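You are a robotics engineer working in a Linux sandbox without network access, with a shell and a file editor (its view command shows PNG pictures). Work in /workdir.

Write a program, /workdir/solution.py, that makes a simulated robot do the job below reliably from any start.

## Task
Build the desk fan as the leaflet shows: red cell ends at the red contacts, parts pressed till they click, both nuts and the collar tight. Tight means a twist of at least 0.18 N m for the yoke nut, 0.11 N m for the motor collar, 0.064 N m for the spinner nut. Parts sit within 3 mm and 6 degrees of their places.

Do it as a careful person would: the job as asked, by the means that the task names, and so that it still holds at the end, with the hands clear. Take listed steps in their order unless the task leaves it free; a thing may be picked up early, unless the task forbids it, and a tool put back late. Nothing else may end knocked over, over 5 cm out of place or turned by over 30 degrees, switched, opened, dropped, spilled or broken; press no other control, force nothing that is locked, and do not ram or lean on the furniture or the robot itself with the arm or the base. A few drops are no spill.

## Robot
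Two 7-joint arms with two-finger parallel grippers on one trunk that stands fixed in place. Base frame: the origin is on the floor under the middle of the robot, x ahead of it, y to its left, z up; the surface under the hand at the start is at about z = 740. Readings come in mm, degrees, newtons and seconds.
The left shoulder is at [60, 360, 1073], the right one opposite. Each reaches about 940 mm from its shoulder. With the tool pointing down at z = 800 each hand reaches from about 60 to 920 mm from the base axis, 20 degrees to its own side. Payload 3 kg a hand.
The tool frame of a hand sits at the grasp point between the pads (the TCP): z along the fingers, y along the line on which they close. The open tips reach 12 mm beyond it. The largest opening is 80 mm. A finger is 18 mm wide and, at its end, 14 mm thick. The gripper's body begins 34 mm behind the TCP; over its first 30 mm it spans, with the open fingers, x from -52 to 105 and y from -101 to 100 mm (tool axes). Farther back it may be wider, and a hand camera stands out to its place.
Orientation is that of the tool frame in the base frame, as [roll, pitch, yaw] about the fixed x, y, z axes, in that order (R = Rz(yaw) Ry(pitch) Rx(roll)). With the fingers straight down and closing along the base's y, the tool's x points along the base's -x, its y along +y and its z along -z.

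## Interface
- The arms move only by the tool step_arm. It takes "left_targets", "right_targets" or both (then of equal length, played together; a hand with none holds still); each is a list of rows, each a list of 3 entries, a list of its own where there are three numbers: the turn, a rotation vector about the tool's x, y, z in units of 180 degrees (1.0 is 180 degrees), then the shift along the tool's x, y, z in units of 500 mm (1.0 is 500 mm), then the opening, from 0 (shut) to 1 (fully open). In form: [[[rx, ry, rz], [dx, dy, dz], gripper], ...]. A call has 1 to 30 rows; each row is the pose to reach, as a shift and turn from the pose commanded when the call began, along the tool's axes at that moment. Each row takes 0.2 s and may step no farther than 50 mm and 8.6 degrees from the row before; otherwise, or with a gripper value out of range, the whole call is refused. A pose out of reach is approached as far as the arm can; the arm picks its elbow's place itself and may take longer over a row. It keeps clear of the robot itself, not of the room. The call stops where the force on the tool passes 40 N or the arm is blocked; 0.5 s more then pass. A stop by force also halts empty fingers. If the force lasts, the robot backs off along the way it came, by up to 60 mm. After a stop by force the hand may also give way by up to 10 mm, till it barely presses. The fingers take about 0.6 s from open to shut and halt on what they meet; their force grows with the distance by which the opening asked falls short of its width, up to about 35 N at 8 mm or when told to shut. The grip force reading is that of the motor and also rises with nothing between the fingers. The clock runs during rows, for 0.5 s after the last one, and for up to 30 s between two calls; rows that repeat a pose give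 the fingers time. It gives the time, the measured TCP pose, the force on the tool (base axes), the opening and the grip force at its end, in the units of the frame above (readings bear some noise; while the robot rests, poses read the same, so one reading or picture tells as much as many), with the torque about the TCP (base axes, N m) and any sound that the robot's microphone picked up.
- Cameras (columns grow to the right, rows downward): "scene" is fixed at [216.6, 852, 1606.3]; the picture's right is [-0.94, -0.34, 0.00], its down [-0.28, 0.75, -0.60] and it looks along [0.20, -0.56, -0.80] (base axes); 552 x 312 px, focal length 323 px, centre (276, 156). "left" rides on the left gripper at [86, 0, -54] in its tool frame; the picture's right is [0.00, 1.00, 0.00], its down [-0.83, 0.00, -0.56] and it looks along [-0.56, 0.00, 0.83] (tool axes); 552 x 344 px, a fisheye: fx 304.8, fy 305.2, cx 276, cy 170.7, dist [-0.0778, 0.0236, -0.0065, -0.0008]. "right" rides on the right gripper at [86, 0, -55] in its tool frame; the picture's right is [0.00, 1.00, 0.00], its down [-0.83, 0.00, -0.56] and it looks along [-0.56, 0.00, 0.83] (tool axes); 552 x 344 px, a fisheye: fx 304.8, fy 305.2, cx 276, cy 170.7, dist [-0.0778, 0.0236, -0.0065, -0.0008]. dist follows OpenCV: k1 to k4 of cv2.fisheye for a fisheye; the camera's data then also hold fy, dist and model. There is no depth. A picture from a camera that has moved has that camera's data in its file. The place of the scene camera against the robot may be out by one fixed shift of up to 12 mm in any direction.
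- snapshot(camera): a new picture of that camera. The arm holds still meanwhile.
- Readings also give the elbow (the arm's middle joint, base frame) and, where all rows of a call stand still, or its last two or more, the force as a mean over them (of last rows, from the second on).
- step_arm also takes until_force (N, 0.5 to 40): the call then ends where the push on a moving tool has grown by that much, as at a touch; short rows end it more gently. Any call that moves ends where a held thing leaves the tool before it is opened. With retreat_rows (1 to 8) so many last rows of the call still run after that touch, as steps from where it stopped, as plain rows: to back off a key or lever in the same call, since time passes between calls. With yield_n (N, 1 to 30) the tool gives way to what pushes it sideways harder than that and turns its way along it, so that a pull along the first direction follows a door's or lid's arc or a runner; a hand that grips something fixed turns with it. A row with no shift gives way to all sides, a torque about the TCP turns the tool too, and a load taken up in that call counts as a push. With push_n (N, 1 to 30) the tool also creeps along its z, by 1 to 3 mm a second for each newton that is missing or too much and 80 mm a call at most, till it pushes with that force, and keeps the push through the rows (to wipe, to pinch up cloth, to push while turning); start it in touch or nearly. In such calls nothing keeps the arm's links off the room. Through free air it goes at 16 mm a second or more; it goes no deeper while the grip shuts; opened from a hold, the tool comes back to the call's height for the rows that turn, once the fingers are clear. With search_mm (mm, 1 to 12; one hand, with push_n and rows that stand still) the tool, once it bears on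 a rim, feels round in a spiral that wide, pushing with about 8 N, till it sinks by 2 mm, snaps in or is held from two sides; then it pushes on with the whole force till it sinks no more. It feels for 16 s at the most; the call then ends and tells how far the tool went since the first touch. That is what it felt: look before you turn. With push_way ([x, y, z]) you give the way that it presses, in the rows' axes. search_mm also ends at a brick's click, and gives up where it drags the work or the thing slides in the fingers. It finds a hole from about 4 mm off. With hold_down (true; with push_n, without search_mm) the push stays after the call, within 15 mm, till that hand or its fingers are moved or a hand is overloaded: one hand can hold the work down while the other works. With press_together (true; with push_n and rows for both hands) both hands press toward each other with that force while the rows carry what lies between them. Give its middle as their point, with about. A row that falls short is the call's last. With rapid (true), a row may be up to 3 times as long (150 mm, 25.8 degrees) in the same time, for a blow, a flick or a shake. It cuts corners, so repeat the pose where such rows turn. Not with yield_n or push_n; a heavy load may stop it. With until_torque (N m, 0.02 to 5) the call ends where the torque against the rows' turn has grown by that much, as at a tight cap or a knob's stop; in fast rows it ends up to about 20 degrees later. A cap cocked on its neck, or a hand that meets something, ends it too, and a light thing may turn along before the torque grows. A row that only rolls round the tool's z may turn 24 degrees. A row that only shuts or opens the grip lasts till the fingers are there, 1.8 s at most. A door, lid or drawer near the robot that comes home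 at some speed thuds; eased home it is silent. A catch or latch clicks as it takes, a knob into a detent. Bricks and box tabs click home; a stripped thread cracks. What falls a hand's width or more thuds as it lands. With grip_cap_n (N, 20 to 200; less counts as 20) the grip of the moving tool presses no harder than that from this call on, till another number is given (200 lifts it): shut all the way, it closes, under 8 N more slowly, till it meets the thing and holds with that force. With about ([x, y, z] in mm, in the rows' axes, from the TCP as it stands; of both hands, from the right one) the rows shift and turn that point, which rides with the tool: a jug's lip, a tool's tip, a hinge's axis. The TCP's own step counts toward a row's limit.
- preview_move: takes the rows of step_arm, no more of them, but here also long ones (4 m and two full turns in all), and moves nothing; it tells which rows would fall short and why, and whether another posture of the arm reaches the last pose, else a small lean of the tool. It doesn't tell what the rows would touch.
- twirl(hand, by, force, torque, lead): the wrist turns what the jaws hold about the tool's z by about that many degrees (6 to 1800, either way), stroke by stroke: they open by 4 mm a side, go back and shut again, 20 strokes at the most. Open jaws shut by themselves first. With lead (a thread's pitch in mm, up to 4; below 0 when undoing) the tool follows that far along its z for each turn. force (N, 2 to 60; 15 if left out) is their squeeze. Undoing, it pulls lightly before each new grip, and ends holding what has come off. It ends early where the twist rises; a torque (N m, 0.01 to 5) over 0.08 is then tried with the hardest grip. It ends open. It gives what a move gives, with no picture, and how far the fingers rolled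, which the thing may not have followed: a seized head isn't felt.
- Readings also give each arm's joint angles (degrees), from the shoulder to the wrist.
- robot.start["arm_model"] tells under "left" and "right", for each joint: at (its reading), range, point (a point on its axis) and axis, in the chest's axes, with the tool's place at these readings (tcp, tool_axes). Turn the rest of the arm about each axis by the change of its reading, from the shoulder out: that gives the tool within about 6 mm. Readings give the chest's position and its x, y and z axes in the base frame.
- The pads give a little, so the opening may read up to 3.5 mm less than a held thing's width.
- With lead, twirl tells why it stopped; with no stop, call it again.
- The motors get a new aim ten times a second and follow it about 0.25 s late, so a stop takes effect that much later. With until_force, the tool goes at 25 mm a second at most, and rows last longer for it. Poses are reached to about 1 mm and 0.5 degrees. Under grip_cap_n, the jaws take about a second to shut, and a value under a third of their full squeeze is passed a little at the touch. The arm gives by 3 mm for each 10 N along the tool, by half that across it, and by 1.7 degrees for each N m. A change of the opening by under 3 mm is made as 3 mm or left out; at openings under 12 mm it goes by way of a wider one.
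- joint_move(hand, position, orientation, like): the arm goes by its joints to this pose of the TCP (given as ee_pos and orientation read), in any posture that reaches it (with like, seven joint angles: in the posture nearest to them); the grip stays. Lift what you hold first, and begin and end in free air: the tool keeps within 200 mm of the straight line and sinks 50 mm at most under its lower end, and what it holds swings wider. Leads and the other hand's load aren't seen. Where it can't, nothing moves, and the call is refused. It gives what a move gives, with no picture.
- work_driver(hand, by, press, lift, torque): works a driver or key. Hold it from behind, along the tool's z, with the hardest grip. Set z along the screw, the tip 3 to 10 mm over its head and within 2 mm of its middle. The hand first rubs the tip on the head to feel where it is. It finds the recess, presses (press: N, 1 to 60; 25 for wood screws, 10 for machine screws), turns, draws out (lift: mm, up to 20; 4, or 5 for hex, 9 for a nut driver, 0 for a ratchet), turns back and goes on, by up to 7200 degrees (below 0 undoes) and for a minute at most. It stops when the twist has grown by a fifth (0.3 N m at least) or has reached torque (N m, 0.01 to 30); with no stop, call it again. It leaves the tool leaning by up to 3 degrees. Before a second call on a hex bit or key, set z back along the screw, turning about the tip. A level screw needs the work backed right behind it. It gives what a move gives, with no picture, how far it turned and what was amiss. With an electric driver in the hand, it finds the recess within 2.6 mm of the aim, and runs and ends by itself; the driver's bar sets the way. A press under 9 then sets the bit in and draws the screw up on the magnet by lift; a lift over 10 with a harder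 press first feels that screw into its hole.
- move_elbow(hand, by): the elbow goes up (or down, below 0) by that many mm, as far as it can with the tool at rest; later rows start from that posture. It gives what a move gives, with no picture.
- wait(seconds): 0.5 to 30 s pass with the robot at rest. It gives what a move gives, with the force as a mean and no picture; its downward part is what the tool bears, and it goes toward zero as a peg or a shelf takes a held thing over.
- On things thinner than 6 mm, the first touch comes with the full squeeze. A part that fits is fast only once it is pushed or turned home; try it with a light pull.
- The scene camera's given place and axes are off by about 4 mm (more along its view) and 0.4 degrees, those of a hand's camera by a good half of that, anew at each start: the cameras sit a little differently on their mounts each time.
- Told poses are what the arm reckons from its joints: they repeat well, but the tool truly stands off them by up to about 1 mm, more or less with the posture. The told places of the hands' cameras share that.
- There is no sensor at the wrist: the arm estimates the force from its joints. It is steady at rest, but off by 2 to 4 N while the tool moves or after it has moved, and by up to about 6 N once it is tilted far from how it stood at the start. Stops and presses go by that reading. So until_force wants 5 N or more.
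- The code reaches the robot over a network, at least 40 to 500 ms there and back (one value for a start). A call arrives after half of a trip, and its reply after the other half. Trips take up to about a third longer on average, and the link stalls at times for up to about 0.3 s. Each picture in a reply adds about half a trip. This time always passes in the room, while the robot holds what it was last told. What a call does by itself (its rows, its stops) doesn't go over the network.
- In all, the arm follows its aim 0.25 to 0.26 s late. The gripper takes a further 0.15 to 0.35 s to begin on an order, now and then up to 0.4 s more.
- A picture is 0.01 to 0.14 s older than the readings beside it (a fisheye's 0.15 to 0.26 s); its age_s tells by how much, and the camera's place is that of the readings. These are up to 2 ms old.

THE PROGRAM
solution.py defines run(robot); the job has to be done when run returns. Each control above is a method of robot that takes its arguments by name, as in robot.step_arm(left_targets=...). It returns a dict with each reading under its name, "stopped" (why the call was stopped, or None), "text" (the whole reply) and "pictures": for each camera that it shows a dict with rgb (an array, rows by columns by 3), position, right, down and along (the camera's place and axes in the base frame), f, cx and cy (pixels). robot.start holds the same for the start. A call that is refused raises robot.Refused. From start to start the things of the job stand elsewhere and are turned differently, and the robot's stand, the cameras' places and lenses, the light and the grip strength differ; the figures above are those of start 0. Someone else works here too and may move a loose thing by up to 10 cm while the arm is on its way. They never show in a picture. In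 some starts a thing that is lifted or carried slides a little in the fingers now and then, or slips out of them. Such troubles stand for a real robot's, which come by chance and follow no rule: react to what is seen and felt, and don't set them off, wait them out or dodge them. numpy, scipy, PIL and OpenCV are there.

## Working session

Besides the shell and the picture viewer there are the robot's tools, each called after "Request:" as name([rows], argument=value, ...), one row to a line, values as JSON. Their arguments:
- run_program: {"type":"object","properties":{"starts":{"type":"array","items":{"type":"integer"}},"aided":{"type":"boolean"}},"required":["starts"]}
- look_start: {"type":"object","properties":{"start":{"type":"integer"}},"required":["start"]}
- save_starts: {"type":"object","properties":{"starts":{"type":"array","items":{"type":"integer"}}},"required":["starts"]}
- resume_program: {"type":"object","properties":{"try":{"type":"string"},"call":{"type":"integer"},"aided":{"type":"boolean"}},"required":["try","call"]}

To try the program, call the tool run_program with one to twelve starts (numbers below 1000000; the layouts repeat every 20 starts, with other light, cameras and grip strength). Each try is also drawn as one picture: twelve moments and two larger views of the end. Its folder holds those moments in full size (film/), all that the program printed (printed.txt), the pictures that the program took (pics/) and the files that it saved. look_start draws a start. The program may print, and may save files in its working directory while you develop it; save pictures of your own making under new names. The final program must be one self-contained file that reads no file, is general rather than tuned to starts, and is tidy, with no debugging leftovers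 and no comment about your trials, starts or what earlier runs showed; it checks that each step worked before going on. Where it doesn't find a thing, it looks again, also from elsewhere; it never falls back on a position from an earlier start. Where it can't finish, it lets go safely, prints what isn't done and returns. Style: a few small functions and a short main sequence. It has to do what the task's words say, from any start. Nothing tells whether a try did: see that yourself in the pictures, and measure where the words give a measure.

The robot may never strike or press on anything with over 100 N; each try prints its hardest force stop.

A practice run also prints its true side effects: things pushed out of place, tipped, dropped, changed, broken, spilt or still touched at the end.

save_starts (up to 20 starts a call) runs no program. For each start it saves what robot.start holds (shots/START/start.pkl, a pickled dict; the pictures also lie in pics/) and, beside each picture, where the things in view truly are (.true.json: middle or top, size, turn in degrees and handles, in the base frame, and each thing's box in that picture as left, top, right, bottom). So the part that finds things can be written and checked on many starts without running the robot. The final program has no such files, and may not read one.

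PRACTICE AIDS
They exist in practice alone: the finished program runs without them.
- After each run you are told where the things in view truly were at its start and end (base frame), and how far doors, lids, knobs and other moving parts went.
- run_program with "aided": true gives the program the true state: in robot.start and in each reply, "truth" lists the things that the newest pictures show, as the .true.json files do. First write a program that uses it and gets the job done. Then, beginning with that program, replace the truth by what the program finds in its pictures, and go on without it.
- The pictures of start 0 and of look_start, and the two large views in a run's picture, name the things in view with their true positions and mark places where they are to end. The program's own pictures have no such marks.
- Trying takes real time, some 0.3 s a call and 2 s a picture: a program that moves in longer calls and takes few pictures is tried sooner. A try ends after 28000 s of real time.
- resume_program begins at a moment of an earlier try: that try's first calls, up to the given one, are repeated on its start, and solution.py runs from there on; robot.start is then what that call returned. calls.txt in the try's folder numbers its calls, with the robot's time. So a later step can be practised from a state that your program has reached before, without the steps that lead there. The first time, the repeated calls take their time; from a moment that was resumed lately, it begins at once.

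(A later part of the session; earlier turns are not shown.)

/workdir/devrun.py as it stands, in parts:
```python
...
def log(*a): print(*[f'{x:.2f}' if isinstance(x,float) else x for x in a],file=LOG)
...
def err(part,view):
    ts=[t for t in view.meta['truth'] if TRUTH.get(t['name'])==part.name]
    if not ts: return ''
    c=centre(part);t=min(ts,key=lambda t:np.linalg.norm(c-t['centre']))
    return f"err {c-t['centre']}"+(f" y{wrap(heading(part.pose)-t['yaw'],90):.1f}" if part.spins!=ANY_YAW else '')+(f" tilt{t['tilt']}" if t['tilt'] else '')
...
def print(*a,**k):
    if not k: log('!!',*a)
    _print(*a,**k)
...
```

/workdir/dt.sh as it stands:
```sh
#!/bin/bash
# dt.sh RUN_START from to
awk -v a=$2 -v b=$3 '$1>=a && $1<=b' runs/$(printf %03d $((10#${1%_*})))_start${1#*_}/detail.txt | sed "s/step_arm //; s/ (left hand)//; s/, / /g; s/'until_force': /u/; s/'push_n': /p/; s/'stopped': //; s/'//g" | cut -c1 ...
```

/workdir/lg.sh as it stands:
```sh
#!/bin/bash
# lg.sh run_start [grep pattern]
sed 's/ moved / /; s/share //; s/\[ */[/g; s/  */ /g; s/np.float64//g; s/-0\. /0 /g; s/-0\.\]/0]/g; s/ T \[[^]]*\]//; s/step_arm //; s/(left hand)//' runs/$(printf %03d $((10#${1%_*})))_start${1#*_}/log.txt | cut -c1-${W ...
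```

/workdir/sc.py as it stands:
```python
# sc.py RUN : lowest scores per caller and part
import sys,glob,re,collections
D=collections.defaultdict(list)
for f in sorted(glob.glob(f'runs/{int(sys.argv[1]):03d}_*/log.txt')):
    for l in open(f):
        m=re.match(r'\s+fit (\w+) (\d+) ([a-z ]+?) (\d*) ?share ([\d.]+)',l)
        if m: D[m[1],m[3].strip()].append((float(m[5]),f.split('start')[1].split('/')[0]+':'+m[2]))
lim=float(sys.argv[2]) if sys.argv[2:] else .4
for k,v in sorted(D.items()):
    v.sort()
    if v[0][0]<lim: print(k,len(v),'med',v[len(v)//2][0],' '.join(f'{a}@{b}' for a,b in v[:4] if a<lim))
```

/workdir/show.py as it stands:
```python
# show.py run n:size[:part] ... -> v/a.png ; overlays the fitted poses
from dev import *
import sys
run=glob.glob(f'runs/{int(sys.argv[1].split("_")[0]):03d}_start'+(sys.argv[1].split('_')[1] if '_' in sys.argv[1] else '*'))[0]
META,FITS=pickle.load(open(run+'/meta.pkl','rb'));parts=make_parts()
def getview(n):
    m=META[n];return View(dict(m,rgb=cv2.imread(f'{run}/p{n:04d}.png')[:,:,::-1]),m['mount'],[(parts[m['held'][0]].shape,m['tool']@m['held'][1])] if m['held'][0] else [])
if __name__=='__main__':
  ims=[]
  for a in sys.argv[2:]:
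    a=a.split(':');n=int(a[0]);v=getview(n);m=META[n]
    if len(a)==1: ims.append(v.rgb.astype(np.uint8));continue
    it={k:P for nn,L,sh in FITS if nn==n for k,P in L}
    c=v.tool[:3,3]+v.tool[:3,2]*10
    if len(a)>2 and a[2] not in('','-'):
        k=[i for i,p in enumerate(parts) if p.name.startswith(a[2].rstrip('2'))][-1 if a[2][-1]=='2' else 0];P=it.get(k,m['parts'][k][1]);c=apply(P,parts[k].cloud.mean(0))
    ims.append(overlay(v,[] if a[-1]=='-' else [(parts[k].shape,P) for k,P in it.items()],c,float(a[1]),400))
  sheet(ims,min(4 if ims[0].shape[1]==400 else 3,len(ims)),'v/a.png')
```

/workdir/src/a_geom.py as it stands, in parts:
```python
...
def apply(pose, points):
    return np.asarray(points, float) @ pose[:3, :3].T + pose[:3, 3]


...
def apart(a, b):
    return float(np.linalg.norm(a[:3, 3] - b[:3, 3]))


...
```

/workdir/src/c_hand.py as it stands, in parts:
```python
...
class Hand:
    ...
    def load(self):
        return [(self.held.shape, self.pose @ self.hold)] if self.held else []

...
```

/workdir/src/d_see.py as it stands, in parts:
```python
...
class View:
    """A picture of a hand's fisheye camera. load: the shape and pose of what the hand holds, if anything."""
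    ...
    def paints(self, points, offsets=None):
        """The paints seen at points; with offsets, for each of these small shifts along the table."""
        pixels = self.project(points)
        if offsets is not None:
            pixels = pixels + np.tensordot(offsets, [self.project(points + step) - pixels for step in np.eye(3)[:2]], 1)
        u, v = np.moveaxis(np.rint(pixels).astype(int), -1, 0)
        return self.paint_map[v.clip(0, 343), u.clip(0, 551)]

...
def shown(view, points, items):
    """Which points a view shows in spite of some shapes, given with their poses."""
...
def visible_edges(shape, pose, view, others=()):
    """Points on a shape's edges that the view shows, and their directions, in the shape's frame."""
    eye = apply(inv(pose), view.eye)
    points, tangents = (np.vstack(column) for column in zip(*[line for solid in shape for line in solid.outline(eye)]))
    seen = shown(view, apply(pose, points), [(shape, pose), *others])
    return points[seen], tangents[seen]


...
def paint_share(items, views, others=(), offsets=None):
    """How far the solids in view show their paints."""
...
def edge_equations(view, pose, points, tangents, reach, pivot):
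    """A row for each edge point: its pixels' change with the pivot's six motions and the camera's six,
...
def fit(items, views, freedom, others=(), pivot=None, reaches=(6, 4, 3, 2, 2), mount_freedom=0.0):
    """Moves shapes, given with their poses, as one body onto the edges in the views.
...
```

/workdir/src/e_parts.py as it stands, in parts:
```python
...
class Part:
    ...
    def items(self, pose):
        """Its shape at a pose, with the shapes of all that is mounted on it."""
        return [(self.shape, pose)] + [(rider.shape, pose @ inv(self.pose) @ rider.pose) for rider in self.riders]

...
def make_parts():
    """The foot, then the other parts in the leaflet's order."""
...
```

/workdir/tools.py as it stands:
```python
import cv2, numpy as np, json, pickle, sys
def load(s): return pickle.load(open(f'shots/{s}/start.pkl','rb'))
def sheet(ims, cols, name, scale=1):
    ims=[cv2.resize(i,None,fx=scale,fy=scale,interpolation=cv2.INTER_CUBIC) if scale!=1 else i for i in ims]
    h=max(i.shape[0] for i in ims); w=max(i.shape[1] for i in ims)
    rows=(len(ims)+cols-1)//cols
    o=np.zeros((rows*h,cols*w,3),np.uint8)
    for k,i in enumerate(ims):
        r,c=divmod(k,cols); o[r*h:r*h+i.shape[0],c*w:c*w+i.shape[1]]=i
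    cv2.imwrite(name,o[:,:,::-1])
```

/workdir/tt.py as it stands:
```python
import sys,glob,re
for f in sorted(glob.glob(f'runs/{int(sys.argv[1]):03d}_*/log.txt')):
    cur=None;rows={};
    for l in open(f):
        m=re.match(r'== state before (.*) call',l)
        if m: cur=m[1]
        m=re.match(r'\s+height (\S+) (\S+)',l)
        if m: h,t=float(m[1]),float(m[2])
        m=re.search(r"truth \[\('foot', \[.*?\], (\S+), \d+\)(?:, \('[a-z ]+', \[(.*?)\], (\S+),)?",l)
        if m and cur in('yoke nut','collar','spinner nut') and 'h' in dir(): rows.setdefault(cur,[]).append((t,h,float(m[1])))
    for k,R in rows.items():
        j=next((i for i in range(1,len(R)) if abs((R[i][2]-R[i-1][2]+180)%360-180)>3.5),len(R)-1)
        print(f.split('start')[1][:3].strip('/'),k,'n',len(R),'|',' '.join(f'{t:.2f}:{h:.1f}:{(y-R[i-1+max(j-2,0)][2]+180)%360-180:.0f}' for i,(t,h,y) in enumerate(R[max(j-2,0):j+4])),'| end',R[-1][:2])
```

```bash
cd /workdir; cat > fs.py <<'E'
# fs.py RUN_START n [n2]: break down the foot's score in a picture
import sys
sys.argv=sys.argv[:]
from show import *
for a in sys.argv[2:]:
    n=int(a);v=getview(n);it=[(k,P) for nn,L,sh in FITS if nn==n and L[0][0]==0 for k,P in L]
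    it=dict(it);items=[(parts[k].shape,P) for k,P in it.items()]
    print(n,'paint',round(float(paint_share(items,[v])),2),'edges',round(fit(items,[v],(1,1,0,0,0,1),reaches=(2,))[1],2))
    for j,(k,P) in enumerate(it.items()):
        oth=items[:j]+items[j+1:]
        p,t=visible_edges(parts[k].shape,P,v,oth)
        s=''
        if len(p):
            T=edge_equations(v,P,p,t,2,P);s=f'n{len(p)} hit {np.mean((np.abs(T[:,12])<1)*np.minimum(1,3*T[:,13])):.2f} clear {T[:,13].mean():.2f}'
        ps=[]
        for so in parts[k].shape:
            q=apply(P,so.marks);se=shown(v,q,items)
            if se.sum(): ps.append(f'{(v.paints(q[se])&so.paint>0).sum()}/{se.sum()}')
        print('  ',parts[k].name,s,' '.join(ps))
E
OMP_NUM_THREADS=1 python3 fs.py 39_81 720 729 760; OMP_NUM_THREADS=1 python3 tt.py 39
```

```text
720 paint 0.27 edges 0.7
   foot n50 hit 0.66 clear 0.98 0/14 17/17
   board  
   cell  
   cell  
   weight  
   cover n148 hit 0.89 clear 0.99 31/46
   button n38 hit 0.79 clear 0.92 0/75
   knob n59 hit 0.58 clear 0.88 59/71
   yoke n661 hit 0.67 clear 0.73 0/19 0/1 30/61 2/38 0/53 0/76 0/21 2/72 0/77 9/81 11/90
   yoke nut n114 hit 0.70 clear 0.80 72/76
729 paint 0.23 edges 0.35
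   foot n57 hit 0.79 clear 0.95 0/16 17/17
   board  
   cell  
   cell  
   weight  
   cover n151 hit 0.89 clear 0.93 22/45
   button n38 hit 0.07 clear 0.08 13/72
   knob n59 hit 0.27 clear 0.37 47/71
   yoke n660 hit 0.16 clear 0.24 0/16 0/3 2/65 0/46 0/16 0/78 0/20 19/72 0/77 9/83 0/90
   yoke nut n78 hit 0.82 clear 0.85 56/60
760 paint 0.31 edges 0.76
   foot n58 hit 0.90 clear 1.00 2/16 17/17
   board  
   cell  
   cell  
   weight  
   cover n154 hit 0.99 clear 1.00 42/49
   button n38 hit 0.84 clear 1.00 14/73
   knob n59 hit 0.51 clear 1.00 56/71
   yoke n812 hit 0.73 clear 0.81 0/21 0/4 9/67 0/75 8/87 5/45 0/78 0/21 23/72 22/77 15/90 23/90
   yoke nut n78 hit 0.60 clear 0.89 56/60
75 yoke nut n 16 | 5.20:-1.8:0 5.63:-2.0:-1 6.07:-2.6:-1 | end (6.07, -2.6)
76 spinner nut n 8 | 4.67:-1.0:0 5.83:-2.3:0 6.03:-2.2:-8 6.10:-2.3:-7 6.17:-2.3:-7 | end (6.17, -2.31)
78 yoke nut n 16 | 5.20:-1.1:0 5.63:-1.9:0 6.07:-2.1:-9 6.14:-2.2:-4 6.21:-2.0:-19 | end (6.21, -1.99)
78 collar n 5 | 1.17:2.8:86 2.33:1.0:0 3.11:-1.4:-40 3.18:-1.1:-23 3.26:-0.8:-23 | end (3.26, -0.84)
78 spinner nut n 9 | 4.54:3.7:0 5.71:2.5:0 6.10:2.2:-26 6.17:-2.4:-7 6.24:-2.6:-10 | end (6.24, -2.56)
79 yoke nut n 15 | 5.20:-0.9:0 5.63:-1.3:0 6.07:-1.8:-13 | end (6.07, -1.84)
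80 spinner nut n 8 | 4.67:-0.8:0 5.83:-2.0:0 6.03:-2.4:-7 6.10:-2.4:-16 6.17:-2.4:-1 | end (6.17, -2.36)
81 yoke nut n 16 | 5.20:-1.0:0 5.63:-1.4:0 6.07:-1.9:-4 | end (6.07, -1.88)
82 yoke nut n 19 | 5.20:-1.0:0 5.63:-1.8:0 6.86:-2.3:-65 6.93:-2.5:-21 | end (6.93, -2.46)
91 spinner nut n 11 | 4.42:-0.8:0 5.47:-1.7:0 6.24:-2.4:-46 6.32:-2.3:0 6.39:-2.1:-15 6.46:-2.3:-8 | end (6.46, -2.29)
```

```bash
cd /workdir; grep -l -i crack runs/039_*/log.txt; ./lg.sh 39_78 'stroke|height|follow_foot|!!|== state' | awk '/before yoke nut/{f=1} /before drum/{f=0} f' | tail -32 | cut -c1-130; echo; ./lg.sh 39_78 'stroke|height|follow_foot|!!|== state' | awk '/before collar/{f=1} /before rotor/{f=0} f' | tail -22 | cut -c1-130
```

```text
 height -0.67 4.77
 stroke 67 26 Tz -0.05 0.00 z -0.20 [-2. 0.5 6.8] 39.30
 stroke 68 26 Tz -0.15 -0.10 z 0.80 [-2.4 0.2 5.8] 39.90
 stroke 69 26 Tz 0.06 0.11 z 0.30 [-2.4 0. 6.1] 39.90
 stroke 70 26 Tz -0.16 -0.11 z 0.00 [-0.8 0.1 1.4] 39.90
 stroke 71 26 Tz -0.20 -0.15 z -1.60 [-1.8 -0.1 5.1] 39.90
 stroke 72 26 Tz -0.05 0.00 z -0.30 [-2.3 0.2 5.6] 39.30
 fit follow_foot 1057 foot 9 0.34 [-0.5 0.1 0 ] [0 0 0] err [-0.4 0 0.4] y-0.6
 height -1.06 5.20
 stroke 73 26 Tz -0.13 -0.08 z 0.30 [-0.9 -0.3 6.3] 38.90
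 stroke 74 26 Tz -0.08 -0.02 z 0.20 [-2.3 0.3 8.2] 38.90
 stroke 75 26 Tz -0.23 -0.16 z 0.90 [-0.9 -1. 6.2] 39.60
 stroke 76 26 Tz -0.08 -0.00 z 0.30 [-1.6 0.2 6. ] 39.90
 stroke 77 26 Tz -0.09 -0.01 z 0.00 [-2.4 0.4 5.7] 39.90
 stroke 78 26 Tz -0.12 -0.04 z -0.10 [-2.2 -0.6 5.5] 39.90
 fit follow_foot 1074 foot 9 0.35 [-0.3 -0.2 0 ] [0 0 0] err [-0.7 -0.2 0.4] y-0.6
 height -1.85 5.63
 stroke 79 26 Tz -0.09 -0.01 z -0.50 [-1.3 0.1 5.9] 39.90
 stroke 80 26 Tz -0.06 0.02 z -0.50 [-2.3 -0.8 5.9] 39.30
 stroke 81 26 Tz -0.14 -0.06 z 0.20 [-1.4 -0.1 5.7] 38.90
 stroke 82 26 Tz 0.01 0.09 z -0.10 [-0.8 1. 5.2] 39.30
 stroke 83 26 Tz 0.04 0.12 z -0.40 [-2.9 0.2 6.3] 39.60
 stroke 84 26 Tz 0.15 0.23 z 0.10 [-2.2 0.7 5.1] 39.90
 fit follow_foot 1091 foot 9 0.40 [0.3 0.2 0 ] [0 0 -9.6] 3s err [-0.5 0 0.4] y-1.2
 height -2.15 6.07
 stroke 85 26 firm Tz 0.36 0.43 z -0.50 [-1.3 0.5 10.9] 38.90
 fit follow_foot 1098 foot 9 0.37 [-0.2 -0.2 0 ] [0 0. -3.5] 3s err [-0.6 -0.3 0.4] y-0.7
 height -2.20 6.14
 stroke 86 26 firm Tz 0.36 0.42 z 0.10 [-0.4 -3.4 10.6] 39.90
 fit follow_foot 1107 foot 9 0.41 [0.4 -0.9 0 ] [0 0. -19.6] 3s err [-0.2 -0.1 0.4] y-1.3
 height -1.99 6.21
 fit follow_foot 1109 foot 9 0.47 [0.2 0.2 -0.3] [0 0 0.] z+0.3 err [0 0. 0.1] y-1.3

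 height 2.77 1.17
 stroke 7 70 Tz -0.12 -0.03 z -0.00 [-2.6 1.4 6.5] 50.50
 stroke 8 70 Tz -0.23 -0.12 z -0.20 [-3.6 -0.7 5.8] 50.80
 stroke 9 70 Tz -0.09 0.00 z 0.20 [-4.9 1.4 7.3] 50.80
 stroke 10 70 Tz -0.04 0.05 z 0.90 [-6.9 1.6 7.7] 50.80
 stroke 11 70 Tz -0.14 -0.05 z 0.80 [-4.5 3.3 6.9] 50.80
 stroke 12 70 Tz -0.07 0.02 z -0.10 [-4.9 0.8 6. ] 50.80
 fit follow_foot 1872 foot 14 0.48 [0.1 0.3 0 ] [0 0. 0] err [-0.6 -0.8 0.4] y-1.0
 height 0.98 2.33
 stroke 13 70 Tz -0.01 0.08 z 0.20 [-1.5 -0.6 5.1] 50.50
 stroke 14 70 Tz -0.13 -0.04 z -1.00 [-1.6 -0.8 6.3] 50.50
 stroke 15 70 Tz -0.06 0.03 z 0.20 [1.8 2.9 5.4] 50.20
 stroke 16 70 Tz 0.39 0.47 z -0.30 [-1. -1.5 5.6] 50.20
 fit follow_foot 1887 foot 14 0.49 [0.1 -0.7 0 ] [0. 0 -39.6] err [-0.5 -0.4 0.4] y-0.6
 height -1.37 3.11
 stroke 17 70 firm Tz 0.41 0.48 z -0.20 [0.7 -2.2 8.7] 50.20
 fit follow_foot 1894 foot 14 0.48 [0.3 -1. 0 ] [0 0. -23.3] err [-0.2 -0.5 0.4] y-0.9
 height -1.12 3.18
 stroke 18 70 firm Tz 0.52 0.58 z 0.20 [0.2 -0.9 8.5] 50.20
 fit follow_foot 1901 foot 14 0.50 [1.3 -0.7 0 ] [0 0. -22.9] err [0.1 -0.1 0.4] y-0.9
 height -0.84 3.26
 fit follow_foot 1903 foot 14 0.60 [0.1 0. -1.1] [0 0. -0.1] z+1.1 err [0.2 -0.1 -0.7] y-1.0
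```

```bash
cd /workdir; ./lg.sh 39_79 | awk '/before yoke nut/{f=1} f' | grep -n -v 'fit look_at' | sed -n '105,150p' | cut -c1-150
```

```text
115: stroke 60 26 Tz -0.30 -0.11 z 1.00 [-0.8 0.6 5.7] 39.00
116: fit follow_foot 587 foot 9 0.40 [1. 0 0.] [0 0. -0.1] err [0.4 0.1 0.4] y0.2
118: height 0.58 4.33
119: truth [('foot', [584.0, 128.0, 769.0], -154.0, 0), ('yoke nut', [584.0, 128.0, 793.0], 164.0, 0)]
120: stroke 61 26 Tz -0.19 0.00 z 0.60 [-1.3 -0.3 5.6] 39.50
121: stroke 62 26 Tz -0.24 -0.05 z -0.30 [-1.4 0.2 6.1] 39.80
122: stroke 63 26 Tz -0.20 -0.01 z 0.20 [-2.1 -0.9 5.5] 40.00
123: stroke 64 26 Tz -0.24 -0.05 z 0.10 [-2.3 -1.2 5.2] 40.00
124: stroke 65 26 Tz -0.19 0.00 z 0.20 [-1.5 -0.3 6. ] 40.00
125: stroke 66 26 Tz -0.28 -0.09 z 1.20 [-1.3 0.4 6.3] 39.50
126: fit follow_foot 604 foot 9 0.40 [0.6 0.1 0 ] [0 0. 0] err [0 0.1 0.4] y0.2
128: height -0.14 4.77
129: truth [('foot', [585.0, 128.0, 769.0], -154.0, 0), ('yoke nut', [585.0, 128.0, 793.0], 8.0, 0)]
130: stroke 67 26 Tz -0.20 -0.01 z 0.60 [-1.5 0.5 6.6] 39.00
131: stroke 68 26 Tz -0.20 -0.01 z 0.20 [-1.3 -0.5 6. ] 39.00
132: stroke 69 26 Tz -0.17 0.02 z 0.00 [-0.7 0.9 5.9] 39.50
133: stroke 70 26 Tz -0.29 -0.09 z 0.60 [-1.1 1.6 6.8] 39.80
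134: stroke 71 26 Tz -0.07 0.12 z 0.40 [-0.5 0.1 4.9] 40.00
135: stroke 72 26 Tz -0.16 0.03 z 0.10 [-2. 0.1 5.3] 40.00
136: fit follow_foot 621 foot 9 0.38 [0.2 -0.2 0 ] [0. 0 -0.1] err [0.2 -0.1 0.4] y0.1
138: height -0.89 5.20
139: truth [('foot', [585.0, 128.0, 769.0], -154.0, 0), ('yoke nut', [585.0, 128.0, 792.0], -149.0, 0)]
140: stroke 73 26 Tz -0.21 -0.02 z 0.10 [-0.5 0.5 6.4] 39.80
141: stroke 74 26 Tz -0.18 0.01 z -0.20 [-0.1 1.4 5.8] 39.50
142: stroke 75 26 Tz -0.32 -0.13 z -0.10 [-0.9 0.6 5.9] 39.00
143: stroke 76 26 Tz -0.22 -0.02 z 0.60 [-0.2 0.4 6. ] 39.30
144: stroke 77 26 Tz -0.17 0.02 z 0.30 [-2.3 -0.1 8.1] 39.80
145: stroke 78 26 Tz -0.19 0.00 z 0.70 [-1.2 0.6 4.7] 40.00
146: fit follow_foot 638 foot 9 0.42 [0.1 0. 0 ] [0 0 0.1] err [-0.6 0 0.4] y0.2
148: height -1.30 5.63
149: truth [('foot', [586.0, 128.0, 769.0], -154.0, 0), ('yoke nut', [586.0, 128.0, 791.0], 55.0, 0)]
150: stroke 79 26 Tz -0.29 -0.10 z 0.50 [2.4 0.9 6.5] 40.00
151: stroke 80 26 Tz -0.18 0.01 z 0.10 [-2.1 -1.1 7.5] 40.00
152: stroke 81 26 Tz -0.13 0.06 z 0.70 [0.5 0.9 4.8] 39.80
153: stroke 82 26 Tz -0.19 0.00 z -0.70 [0.9 -0.9 2. ] 39.30
154: stroke 83 26 Tz -0.11 0.08 z -0.20 [-1.2 1.1 5.9] 39.00
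155: stroke 84 26 Tz -0.05 0.14 z -0.50 [1. -2. 4.2] 39.50
156: fit follow_foot 655 foot 9 0.22 [0.8 -0.5 0 ] [0. 0 1.1] err [0.2 -0.6 0.4] y14.3
158: height -1.84 6.07
159: truth [('foot', [586.0, 128.0, 769.0], -167.0, 0), ('yoke nut', [586.0, 128.0, 791.0], -101.0, 0)]
160:!! Setback: the fingers met something on their way to the yoke nut
161:== state before yoke nut call 687 t 1441.50
162: fit inspect 689 foot 9 0.46 [0.6 0.1 0 ] [0 0 -0.4] 7s err [-0.2 -0.5 0.4] y-0.2
163: fit inspect 689 foot 9 0.44 [0.1 -0.1 -0.4] [0 0 0.] z+0.4 err [-0.1 -0.5 0 ] y-0.2
164: fit follow_foot 693 foot 9 0.50 [0.3 0.1 -0.4] [0 0 0] z+0.4 err [0.2 -0.4 0 ] y-0.2
165: fit confirm 693 yoke nut 0.64 [-0.1 -0.2 0.1] [0. 0 0.] err [0.2 -0.2 -1.9]
```

```bash
cd /workdir; ./lg.sh 39_79 | awk '/before yoke nut/{f=1} f' | sed -n '165,200p' | cut -c1-170; ./dt.sh 39_79 693 730 | cut -c1-150
```

```text
 fit confirm 693 yoke nut 0.64 [-0.1 -0.2 0.1] [0. 0 0.] err [0.2 -0.2 -1.9]
 seat yoke nut [0. -0.2 -1.8] -15.00
 stroke 1 26 Tz 0.01 0.00 z 0.10 [-1.6 -1.8 7.9] 39.00
 stroke 2 26 Tz -0.15 -0.08 z 0.50 [-1.6 -0.5 6.4] 39.30
 stroke 3 26 Tz 0.13 0.12 z 0.60 [1.7 0.4 5.6] 39.00
 stroke 4 26 Tz -0.01 -0.01 z -0.20 [-1.9 -1. 6.4] 39.00
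!! Setback: the fingers missed the yoke nut
 # 711 {'heard': 'thud, thud, thud, thud'}
== state before yoke nut call 739 t 1581.00
 fit inspect 741 foot 9 0.00 [-0.7 -0.7 0. ] [0 0 1.] err [838.5 -215.2 740.4] y-9.2
!! Setback: the foot is not where it should be
== state before yoke nut call 772 t 1674.10
 fit inspect 774 foot 9 0.00 [-1.2 -0.8 0 ] [0 0. 0.9] err [838. -215.2 740.4] y-9.3
!! Setback: the foot is not where it should be
== state before yoke nut call 805 t 1766.10
 fit inspect 807 foot 9 0.00 [-0.3 -0.5 0 ] [0. 0. 0.8] err [838.9 -214.9 740.4] y-9.4
!! Setback: the foot is not where it should be
== state before yoke nut call 838 t 1859.30
 fit inspect 840 foot 9 0.00 [-0.9 -0.2 0 ] [0. 0 0.7] err [838.3 -214.7 740.4] y-9.5
!! Setback: the foot is not where it should be
== state before yoke nut call 871 t 1953.20
 fit inspect 873 foot 9 0.00 [-0.5 0.1 0 ] [0 0 0.2] err [838.7 -214.4 740.4] y-10.0
!! Setback: the foot is not where it should be
!! Not done from yoke nut too many setbacks
end call 879 t 2006.30
694 1496.3 l 15  [585.7 128.0 940.5] [179.9 -9.7 -143.6] F [0.1 -1.4 1.0] T [0.34 -0.01 -0.24] w 80.1 0.1 
696 1501.1 l 12  [587.4 128.5 872.1] [179.9 0.0 157.8] F [-0.5 -1.3 1.3] T [0.21 0.04 -0.17] w 48.9 0.1 
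697 1504.5 l 2 {u9} [587.6 129.3 809.6] [179.9 0.0 157.8] F [-1.0 -1.2 1.2] T [0.14 -0.24 -0.31] w 48.9 0.2 
698 1506.3 l 5 {u9} [585.8 127.1 803.1] [179.9 0.0 157.8] F [1.6 -1.2 0.5] T [0.21 0.12 -0.13] w 48.9 0.1 
699 1508.9 l 5 {p6} [586.3 127.3 803.1] [180.0 0.1 132.5] F [-1.6 -1.8 7.9] T [0.33 0.01 0.01] w 39.0 29.6 
700 1511.0 l 5  [587.4 129.2 803.6] [-179.8 0.1 157.7] F [0.7 -2.0 0.8] T [0.28 0.02 -0.1] w 49.1 0.0 
701 1513.6 l 5 {p6} [588.2 128.2 803.5] [-180.0 0.2 132.1] F [-1.6 -0.5 6.4] T [0.01 0.03 -0.15] w 39.3 29.6 
702 1515.9 l 5  [587.2 129.5 803.6] [-180.0 0.1 158.0] F [1.4 -0.8 0.9] T [-0.03 0.1 -0.19] w 49.4 0.3 
703 1518.5 l 5 {p6} [588.0 129.5 803.6] [-180.0 0.2 132.4] F [1.7 0.4 5.6] T [-0.18 0.18 0.13] w 39.0 29.9 
704 1520.7 l 5  [587.2 128.4 802.7] [-180.0 0.3 157.7] F [-0.2 -1.0 2.4] T [0.1 0.14 -0.12] w 49.4 0.5 
705 1523.4 l 5 {p6} [587.8 129.4 802.8] [180.0 0.0 132.3] F [-1.9 -1.0 6.4] T [0.22 -0.04 -0.01] w 39.0 29.9 
706 1525.6 l 5  [587.5 129.8 802.9] [179.9 0.2 157.6] F [0.1 1.0 0.6] T [0.01 0.06 -0.16] w 48.9 0.1 
707 1528.5 l 5 {p6} [588.7 128.2 800.9] [179.6 1.0 131.9] F [2.3 -0.5 5.2] T [-0.26 -0.35 -0.19] w 0.0 21.5 
708 1529.5 l 1  [588.2 128.6 801.0] [179.7 0.9 131.9] F [2.2 -1.4 1.7] T [-0.23 -0.41 -0.18] w 0.0 20.5 
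709 1530.8 l 1  [588.1 129.8 801.1] [179.7 0.7 132.0] F [2.0 -2.0 1.0] T [0.01 -0.49 -0.14] w 13.5 0.0 
710 1531.8 l 1  [587.4 129.8 837.6] [-180.0 0.2 131.9] F [0.7 1.4 -5.4] T [-0.23 -0.15 -0.07] w 13.8 0.1 
711 1537.8 l 26  [289.6 685.7 1106.2] [180.0 0.4 -125.3] F [-0.1 -0.6 0.4] T [0.1 -0.06 -0.27] w 14.0 0.1 {heard: thud thud thud thud}
712 1538.9 l 1  [289.7 685.6 1105.9] [-180.0 0.3 -125.3] F [-0.1 -0.6 0.4] T [0.1 -0.06 -0.27] w 14.0 0.0 
713 1540.0 joint_move l 0  [289.6 688.1 1099.7] [-180.0 0.2 -125.3] F [0.7 0.5 0.3] T [-0.06 -0.01 -0.19] w 14.0 0.1 
714 1541.2 l 2  [289.7 687.7 1100.0] [179.9 0.0 -125.0] F [0.7 0.1 0.7] T [-0.05 0.06 -0.22] w 14.0 0.1 
715 1545.3 r 16  [370.9 -260.6 1049.6] [179.9 -29.9 179.8] F [-0.7 -1.9 4.5] T [0.19 -0.25 -0.08] w 79.8 0.0 
717 1547.8 r 6  [521.3 -260.2 1050.0] [-179.9 -24.7 179.9] F [-1.8 -3.2 1.3] T [0.37 -0.21 -0.28] w 79.8 0.1 
719 1550.3 r 6  [670.7 -260.8 1050.6] [-179.9 -17.8 -179.9] F [-1.6 -1.0 1.8] T [0.14 -0.25 -0.11] w 79.8 0.0 
721 1553.2 r 8  [670.7 -0.5 1050.4] [-180.0 -17.8 180.0] F [-3.0 -1.9 2.0] T [0.29 -0.28 -0.01] w 79.8 0.0 
723 1555.6 r 6  [521.3 -0.7 1049.7] [180.0 -25.0 -179.9] F [-1.9 -2.2 2.1] T [0.38 -0.15 -0.11] w 79.8 0.0 
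725 1558.1 r 6  [371.0 -0.1 1049.7] [179.9 -30.0 179.9] F [-0.6 -2.6 1.3] T [0.35 -0.08 -0.26] w 79.8 0.1 
727 1564.0 r 23  [289.3 -688.0 1099.7] [179.9 0.2 125.2] F [-1.8 -0.1 1.1] T [0.22 0.0 0.06] w 79.8 0.1 
728 1568.1 l 16  [369.8 250.2 1050.4] [179.9 -30.0 -179.8] F [2.0 -1.4 1.5] T [0.43 0.05 -0.15] w 79.3 0.0 
730 1570.6 l 6  [520.2 249.8 1049.7] [179.9 -25.2 -179.8] F [1.1 -0.4 0.6] T [0.33 0.17 -0.21] w 79.3 0.0 
```

```bash
cd /workdir; for s in 86 76 78 83 75; do echo "== $s"; ./lg.sh 39_$s | grep -B4 -E 'Setback: the (yoke|button|drum) is not' | grep -v -E 'state' | cut -c1-150; done; OMP_NUM_THREADS=1 python3 sc.py 39 0.33 | head -40
```

```text
== 86
 fit inspect 572 yoke 0.39 [0. 0.2 0 ] [0 0 0.] err [0.1 0 -0.4] y0.0
 fit inspect 572 yoke 0.39 [0.1 0. -0.7] [0 0 0] z+0.7 err [0.1 0. -1.1] y0.0
 pick yoke left tilt 0 0 stage 0 home
 fit pick 576 yoke 0.14 [0.1 0.4 0 ] [0. 0 0] err [0.2 0.4 -0.4] y0.0
!! Setback: the yoke is not where it should be
--
 fit inspect 611 yoke 0.38 [0.3 0.1 0 ] [0 0 -0.1] err [0.2 0.3 -0.4] y0.0
 fit inspect 611 yoke 0.39 [0.1 0. -0.6] [0. 0 0.] z+0.6 err [0.3 0.3 -0.9] y0.0
 pick yoke left tilt 0 0 stage 0 home
 fit pick 615 yoke 0.12 [0.4 -0.1 0 ] [0. 0. 0] err [0.7 0.2 -0.4] y0.0
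!! Setback: the yoke is not where it should be
--
 fit inspect 650 yoke 0.39 [0.1 0.3 0 ] [0 0 -0.1] err [0.2 0.2 -0.4] y0.0
 fit inspect 650 yoke 0.40 [0.1 0. -0.5] [0. 0 0.] z+0.5 err [0.3 0.2 -0.8] y0.0
 pick yoke left tilt 0 0 stage 0 home
 fit pick 654 yoke 0.13 [0.2 0.1 0 ] [0. 0 0] err [0.5 0.3 -0.4] y0.0
!! Setback: the yoke is not where it should be
--
 fit inspect 689 yoke 0.40 [-0.2 0.4 0 ] [0 0 0.] err [0.2 0.1 -0.4] y0.1
 fit inspect 689 yoke 0.40 [0. 0.2 -0.9] [0. 0 0] z+0.9 err [0.3 0.3 -1.3] y0.1
 pick yoke left tilt 0 0 stage 0 home
 fit pick 695 yoke 0.12 [0.2 -0.1 0 ] [0. 0 -0.1] err [0.4 0.2 -0.4] y-0.0
!! Setback: the yoke is not where it should be
== 76
 fit inspect 240 button 0.55 [-0.4 0.9 0 ] [0 0 0.] err [-0.7 -0.1 -0.5]
 fit inspect 240 button 0.59 [0. 0 -0.2] [0 0 0] z+0.2 err [-0.6 -0.1 -0.7]
 pick button left tilt 30 30 stage 0 home
 fit pick 244 button 0.02 [0.7 1.6 0. ] [0 0. 0] err [-76.9 44.4 -0.5]
!! Setback: the button is not where it should be
== 78
 fit inspect 1223 drum 0.84 [1.1 0.2 0 ] [0. 0. 0.1] 5s err [-0.4 -0.8 -0.5] y-0.1
 fit inspect 1223 drum 0.85 [0. 0 -0.3] [0. 0. 0] z+1.8 err [-0.4 -0.9 -0.9] y-0.1
 pick drum left tilt 0 0 stage 0 home
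 fit pick 1227 drum 0.16 [-0.2 -0.1 0 ] [0 0. 0.9] err [-25.6 -70. 0.9] y-0.2
!! Setback: the drum is not where it should be
== 83
 fit inspect 897 drum 0.60 [-0.4 -0.6 0 ] [0 0. -0.2] err [-0.3 0.4 0.9] y-0.4
 fit inspect 897 drum 0.75 [0.3 0.1 -1.3] [0. 0. 0.1] z+1.3 err [-0.1 0.5 -0.4] y-0.3
 pick drum left tilt 0 0 stage 0 home
 fit pick 901 drum 0.16 [0.5 0.8 0. ] [0. 0 0.9] err [35.4 -45.7 0.9] y-0.4
!! Setback: the drum is not where it should be
== 75
('calibrate', 'foot') 39 med 0.78 0.16@77:42 0.16@77:42 0.19@77:42
('confirm', 'spinner nut') 8 med 0.66 0.02@83:1529 0.03@77:1814 0.24@83:1486
('follow_foot', 'foot') 494 med 0.45 0.09@75:970 0.1@75:1078 0.1@75:1134 0.1@82:1116
('inspect', 'collar') 23 med 0.55 0.0@77:1466
('inspect', 'foot') 155 med 0.52 0.0@79:741 0.0@79:774 0.0@79:807 0.0@79:840
('inspect', 'motor') 52 med 0.45 0.16@86:1422 0.18@86:1422 0.19@86:1463 0.2@86:1463
('inspect', 'spinner nut') 23 med 0.43 0.02@77:1851 0.02@77:1929 0.02@77:1968 0.02@83:1644
('line_up', 'foot') 371 med 0.57 0.18@78:576 0.18@83:950 0.19@78:1179 0.2@78:1125
('pick', 'board') 96 med 0.56 0.32@80:151
('pick', 'button') 40 med 0.36 0.02@76:244 0.04@81:298 0.05@76:288 0.05@83:289
('pick', 'cover') 42 med 0.64 0.26@82:377 0.27@82:267 0.27@82:316 0.27@82:321
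('pick', 'drum') 44 med 0.57 0.16@78:1227 0.16@83:901
('pick', 'knob') 36 med 0.42 0.3@75:357 0.3@81:322 0.31@79:324 0.31@79:324
('pick', 'motor') 75 med 0.41 0.14@86:1426 0.14@86:1470 0.15@86:1470 0.31@83:1128
('pick', 'rotor') 18 med 0.47 0.31@76:1211
('pick', 'yoke') 52 med 0.45 0.12@86:615 0.12@86:695 0.13@86:654 0.14@86:576
('pick', 'yoke nut') 39 med 0.44 0.21@86:769 0.27@91:412 0.28@91:412 0.3@76:377
('regard', 'button') 54 med 0.55 0.25@86:508 0.27@86:493
('regard', 'cap') 28 med 0.67 0.32@80:856
('regard', 'motor') 212 med 0.46 0.31@78:1514 0.32@91:1397
```

```bash
cd /workdir; cat > es.py <<'E'
# edges and paint shares of the logged fits, true and false ones
import sys,re,glob,pickle
from dev import *
import collections
out=[]
for run in sorted(glob.glob('runs/039_*'))[int(sys.argv[1])::2]:
    META,FITS=pickle.load(open(run+'/meta.pkl','rb'));parts=make_parts()
    def getview(n):
        m=META[n];return View(dict(m,rgb=cv2.imread(f'{run}/p{n:04d}.png')[:,:,::-1]),m['mount'],[(parts[m['held'][0]].shape,m['tool']@m['held'][1])] if m['held'][0] else [])
    prev='';k=0
    for l in open(run+'/log.txt'):
        m=re.match(r'\s+fit (\w+) (\d+) ([a-z ]+?) (\d*) ?share (\S+)',l)
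        if not m: prev=l;continue
        who,n,name,sh=m[1],int(m[2]),m[3],float(m[5]);first=prev.startswith(' pick');prev=l
        if not (who=='pick' and first or who in('line_up','follow_foot','confirm','inspect')): continue
        k+=1
        if who in('line_up','follow_foot') and sh>0.3 and k%4: continue
        e=re.search(r'err \[(.*?)\](?: y(\S+))?',l);err=np.array(e[1].split(),float) if e else np.zeros(3);ey=float(e[2]) if e and e[2] else 0
        F=[(L,s) for nn,L,s in FITS if nn==n and parts[L[0][0]].name==name and abs(s-sh)<0.006]
        if not F: continue
        L=F[0][0];items=[(parts[k].shape,P) for k,P in L];ids=[k for k,_ in L];v=getview(n)
        oth=[(parts[j].shape,q[1]) for j,q in enumerate(META[n]['parts']) if j not in ids and q[1] is not None and j!=META[n]['held'][0] and apart(q[1],L[0][1])<250]
        out.append((who,name,run[-2:],n,fit(items,[v],(.3,.3,0,0,0,.1),oth,reaches=(2,))[1],float(paint_share(items,[v],oth)),np.hypot(*err[:2]),ey,len(ids)))
pickle.dump(out,open(f'/tmp/es{sys.argv[1]}.pkl','wb'))
E
export OMP_NUM_THREADS=1; (python3 es.py 0 & python3 es.py 1; wait); python3 - <<'E'
import pickle,collections,numpy as np
R=sum((pickle.load(open(f'/tmp/es{k}.pkl','rb')) for k in (0,1)),[])
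G=collections.defaultdict(list)
for r in R: G[r[0],r[1]].append(r)
for k,L in sorted(G.items()):
    ok=[r for r in L if r[6]<3.5 and (abs(r[7])<3.5 or r[1] in('board','cap','cell'))];bad=[r for r in L if r not in ok]
    if k[0]=='confirm' and not bad: continue
    print(k,len(ok),'E %.2f/%.2f'%(min(r[4] for r in ok),np.median([r[4] for r in ok])),'P %.2f/%.2f'%(min(r[5] for r in ok),np.median([r[5] for r in ok])),'| bad',len(bad),' '.join(f'{r[4]:.2f}/{r[5]:.2f}({r[6]:.0f},{r[7]:.0f})' for r in sorted(bad,key=lambda r:-r[4])[:4]))
E
```

```text
('confirm', 'rotor') 4 E 0.81/0.83 P 0.38/0.45 | bad 3 0.95/0.39(4,0) 0.87/0.52(4,0) 0.86/0.57(5,0)
('confirm', 'spinner nut') 7 E 0.26/0.76 P 0.01/0.80 | bad 1 0.23/0.01(41,0)
('follow_foot', 'foot') 132 E 0.47/0.74 P 0.19/0.35 | bad 13 0.42/0.31(1,14) 0.36/0.31(1,7) 0.35/0.23(1,11) 0.31/0.12(2,34)
('inspect', 'badge') 10 E 0.28/0.85 P 0.83/0.91 | bad 0 
('inspect', 'board') 64 E 0.52/0.76 P 0.69/0.81 | bad 0 
('inspect', 'button') 28 E 0.50/0.90 P 0.30/0.49 | bad 0 
('inspect', 'cap') 60 E 0.36/0.78 P 0.78/0.88 | bad 0 
('inspect', 'cell') 58 E 0.82/0.93 P 0.63/0.75 | bad 0 
('inspect', 'collar') 20 E 0.23/0.76 P 0.84/0.90 | bad 3 0.40/0.99(99,0) 0.40/0.99(99,0) 0.04/0.01(97,0)
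('inspect', 'cover') 28 E 0.74/0.87 P 0.14/0.74 | bad 0 
('inspect', 'drum') 32 E 0.61/0.88 P 0.68/0.88 | bad 0 
('inspect', 'foot') 144 E 0.61/0.76 P 0.22/0.52 | bad 11 0.29/0.15(16,2) 0.29/0.16(16,2) 0.25/0.21(15,10) 0.18/0.22(15,12)
('inspect', 'guard') 10 E 0.89/0.94 P 0.69/0.79 | bad 0 
('inspect', 'knob') 24 E 0.17/0.40 P 0.72/0.82 | bad 0 
('inspect', 'motor') 48 E 0.29/0.51 P 0.61/0.79 | bad 4 0.32/0.32(725,0) 0.32/0.32(725,0) 0.28/0.28(721,0) 0.27/0.28(721,0)
('inspect', 'rotor') 3 E 0.47/0.82 P 0.52/0.52 | bad 9 0.95/0.81(4,0) 0.89/0.79(5,0) 0.82/0.58(4,0) 0.78/0.58(4,0)
('inspect', 'spinner nut') 18 E 0.17/0.35 P 0.01/0.84 | bad 5 0.30/0.01(41,0) 0.27/0.01(43,0) 0.25/0.01(42,0) 0.24/0.01(43,0)
('inspect', 'weight') 26 E 0.36/0.70 P 0.70/0.78 | bad 0 
('inspect', 'yoke') 40 E 0.63/0.75 P 0.15/0.42 | bad 0 
('inspect', 'yoke nut') 26 E 0.27/0.38 P 0.78/0.85 | bad 0 
('line_up', 'foot') 110 E 0.50/0.76 P 0.01/0.60 | bad 0 
('pick', 'badge') 5 E 0.81/0.84 P 0.85/0.91 | bad 0 
('pick', 'board') 32 E 0.55/0.68 P 0.64/0.72 | bad 0 
('pick', 'button') 13 E 0.38/0.74 P 0.26/0.43 | bad 1 0.21/0.01(89,0)
('pick', 'cap') 30 E 0.67/0.79 P 0.79/0.88 | bad 0 
('pick', 'cell') 29 E 0.85/0.89 P 0.67/0.75 | bad 0 
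('pick', 'collar') 10 E 0.56/0.68 P 0.72/0.89 | bad 0 
('pick', 'cover') 14 E 0.66/0.80 P 0.14/0.66 | bad 0 
('pick', 'drum') 14 E 0.55/0.63 P 0.61/0.86 | bad 2 0.27/0.37(58,-0) 0.21/0.65(75,-0)
('pick', 'foot') 1 E 0.82/0.82 P 0.86/0.86 | bad 0 
('pick', 'guard') 5 E 0.86/0.92 P 0.61/0.72 | bad 0 
('pick', 'knob') 12 E 0.35/0.43 P 0.74/0.81 | bad 0 
('pick', 'motor') 23 E 0.37/0.46 P 0.61/0.77 | bad 3 0.43/0.71(4,0) 0.25/0.31(722,0) 0.22/0.47(725,0)
('pick', 'rotor') 1 E 0.74/0.74 P 0.63/0.63 | bad 5 0.77/0.53(4,0) 0.72/0.51(5,0) 0.67/0.64(5,0) 0.66/0.57(5,0)
('pick', 'spinner nut') 7 E 0.67/0.80 P 0.78/0.80 | bad 0 
('pick', 'weight') 12 E 0.60/0.66 P 0.62/0.76 | bad 0 
('pick', 'yoke') 20 E 0.61/0.70 P 0.03/0.38 | bad 0 
('pick', 'yoke nut') 13 E 0.30/0.46 P 0.78/0.86 | bad 0 
```

```bash
cd /workdir; ./lg.sh 39_80 'fit inspect .* (knob|yoke nut|spinner nut|motor|weight|collar) ' | cut -c1-120
```

```text
 fit inspect 247 weight 0.47 [0. -0.4 0 ] [0. 0. 0.] err [-1.2 -0.5 0.3]
 fit inspect 247 weight 0.60 [0.3 0 -1. ] [0. 0 0.] z+1.0 err [-0.9 -0.5 -0.7]
 fit inspect 338 knob 0.45 [-1.2 -1.1 0 ] [0 0. 0.] err [-0.9 -0.1 0.6]
 fit inspect 338 knob 0.65 [0.6 0.3 -1.6] [0 0 0] z+1.6 err [-0.3 0.2 -1. ]
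 fit inspect 417 yoke nut 0.38 [-0.8 -0.2 0 ] [0 0. 0] err [-1.9 -0.5 0.3]
 fit inspect 417 yoke nut 0.39 [0.1 0. -0.2] [0. 0. 0] z+0.2 err [-1.8 -0.5 0.1]
 fit inspect 871 motor 0.37 [-2.4 -2.3 0 ] [0. 0. -0.6] err [-0.2 1. 0.4] tilt90
 fit inspect 871 motor 0.45 [0.3 -0.5 -1.1] [0 0. 0.5] z+1.1 err [-0.2 0.6 -0.8] tilt90
 fit inspect 891 motor 0.35 [-0.3 0.8 0 ] [0. 0 -161.3] err [-0.3 -0.2 0.9]
 fit inspect 891 motor 0.45 [-0.1 0 -2.1] [0 0 0] z+2.1 err [-0.4 -0.2 -1.2]
 fit inspect 924 collar 0.57 [-0.8 -3.1 0 ] [0 0 0] err [-0.6 0.2 0.9]
 fit inspect 924 collar 0.75 [0.5 -0.3 -1.2] [0. 0 0.] z+1.2 err [-0.1 -0.1 -0.3]
 fit inspect 944 collar 0.46 [-0.9 -0.7 0 ] [0. 0. 60.] err [-0.9 0.3 0.9]
 fit inspect 944 collar 0.70 [0.5 0 -1.5] [0 0. 0] z+1.5 err [-0.4 0.2 -0.6]
 fit inspect 1064 spinner nut 0.41 [-0.6 -0.9 0 ] [0 0 0.] err [-1.2 -0.7 0.4]
 fit inspect 1064 spinner nut 0.50 [0.3 0.2 -1. ] [0 0 0] z+1.0 err [-0.9 -0.5 -0.6]
```

```bash
cd /workdir; export OMP_NUM_THREADS=1; python3 show.py 39_80 417:70:yoke\ nut 419:70:yoke\ nut 338:45:knob 340:45:knob 891:90:motor 893:90:motor 1064:45:spinner 1066:45:spinner
```

```text
(no output)
```

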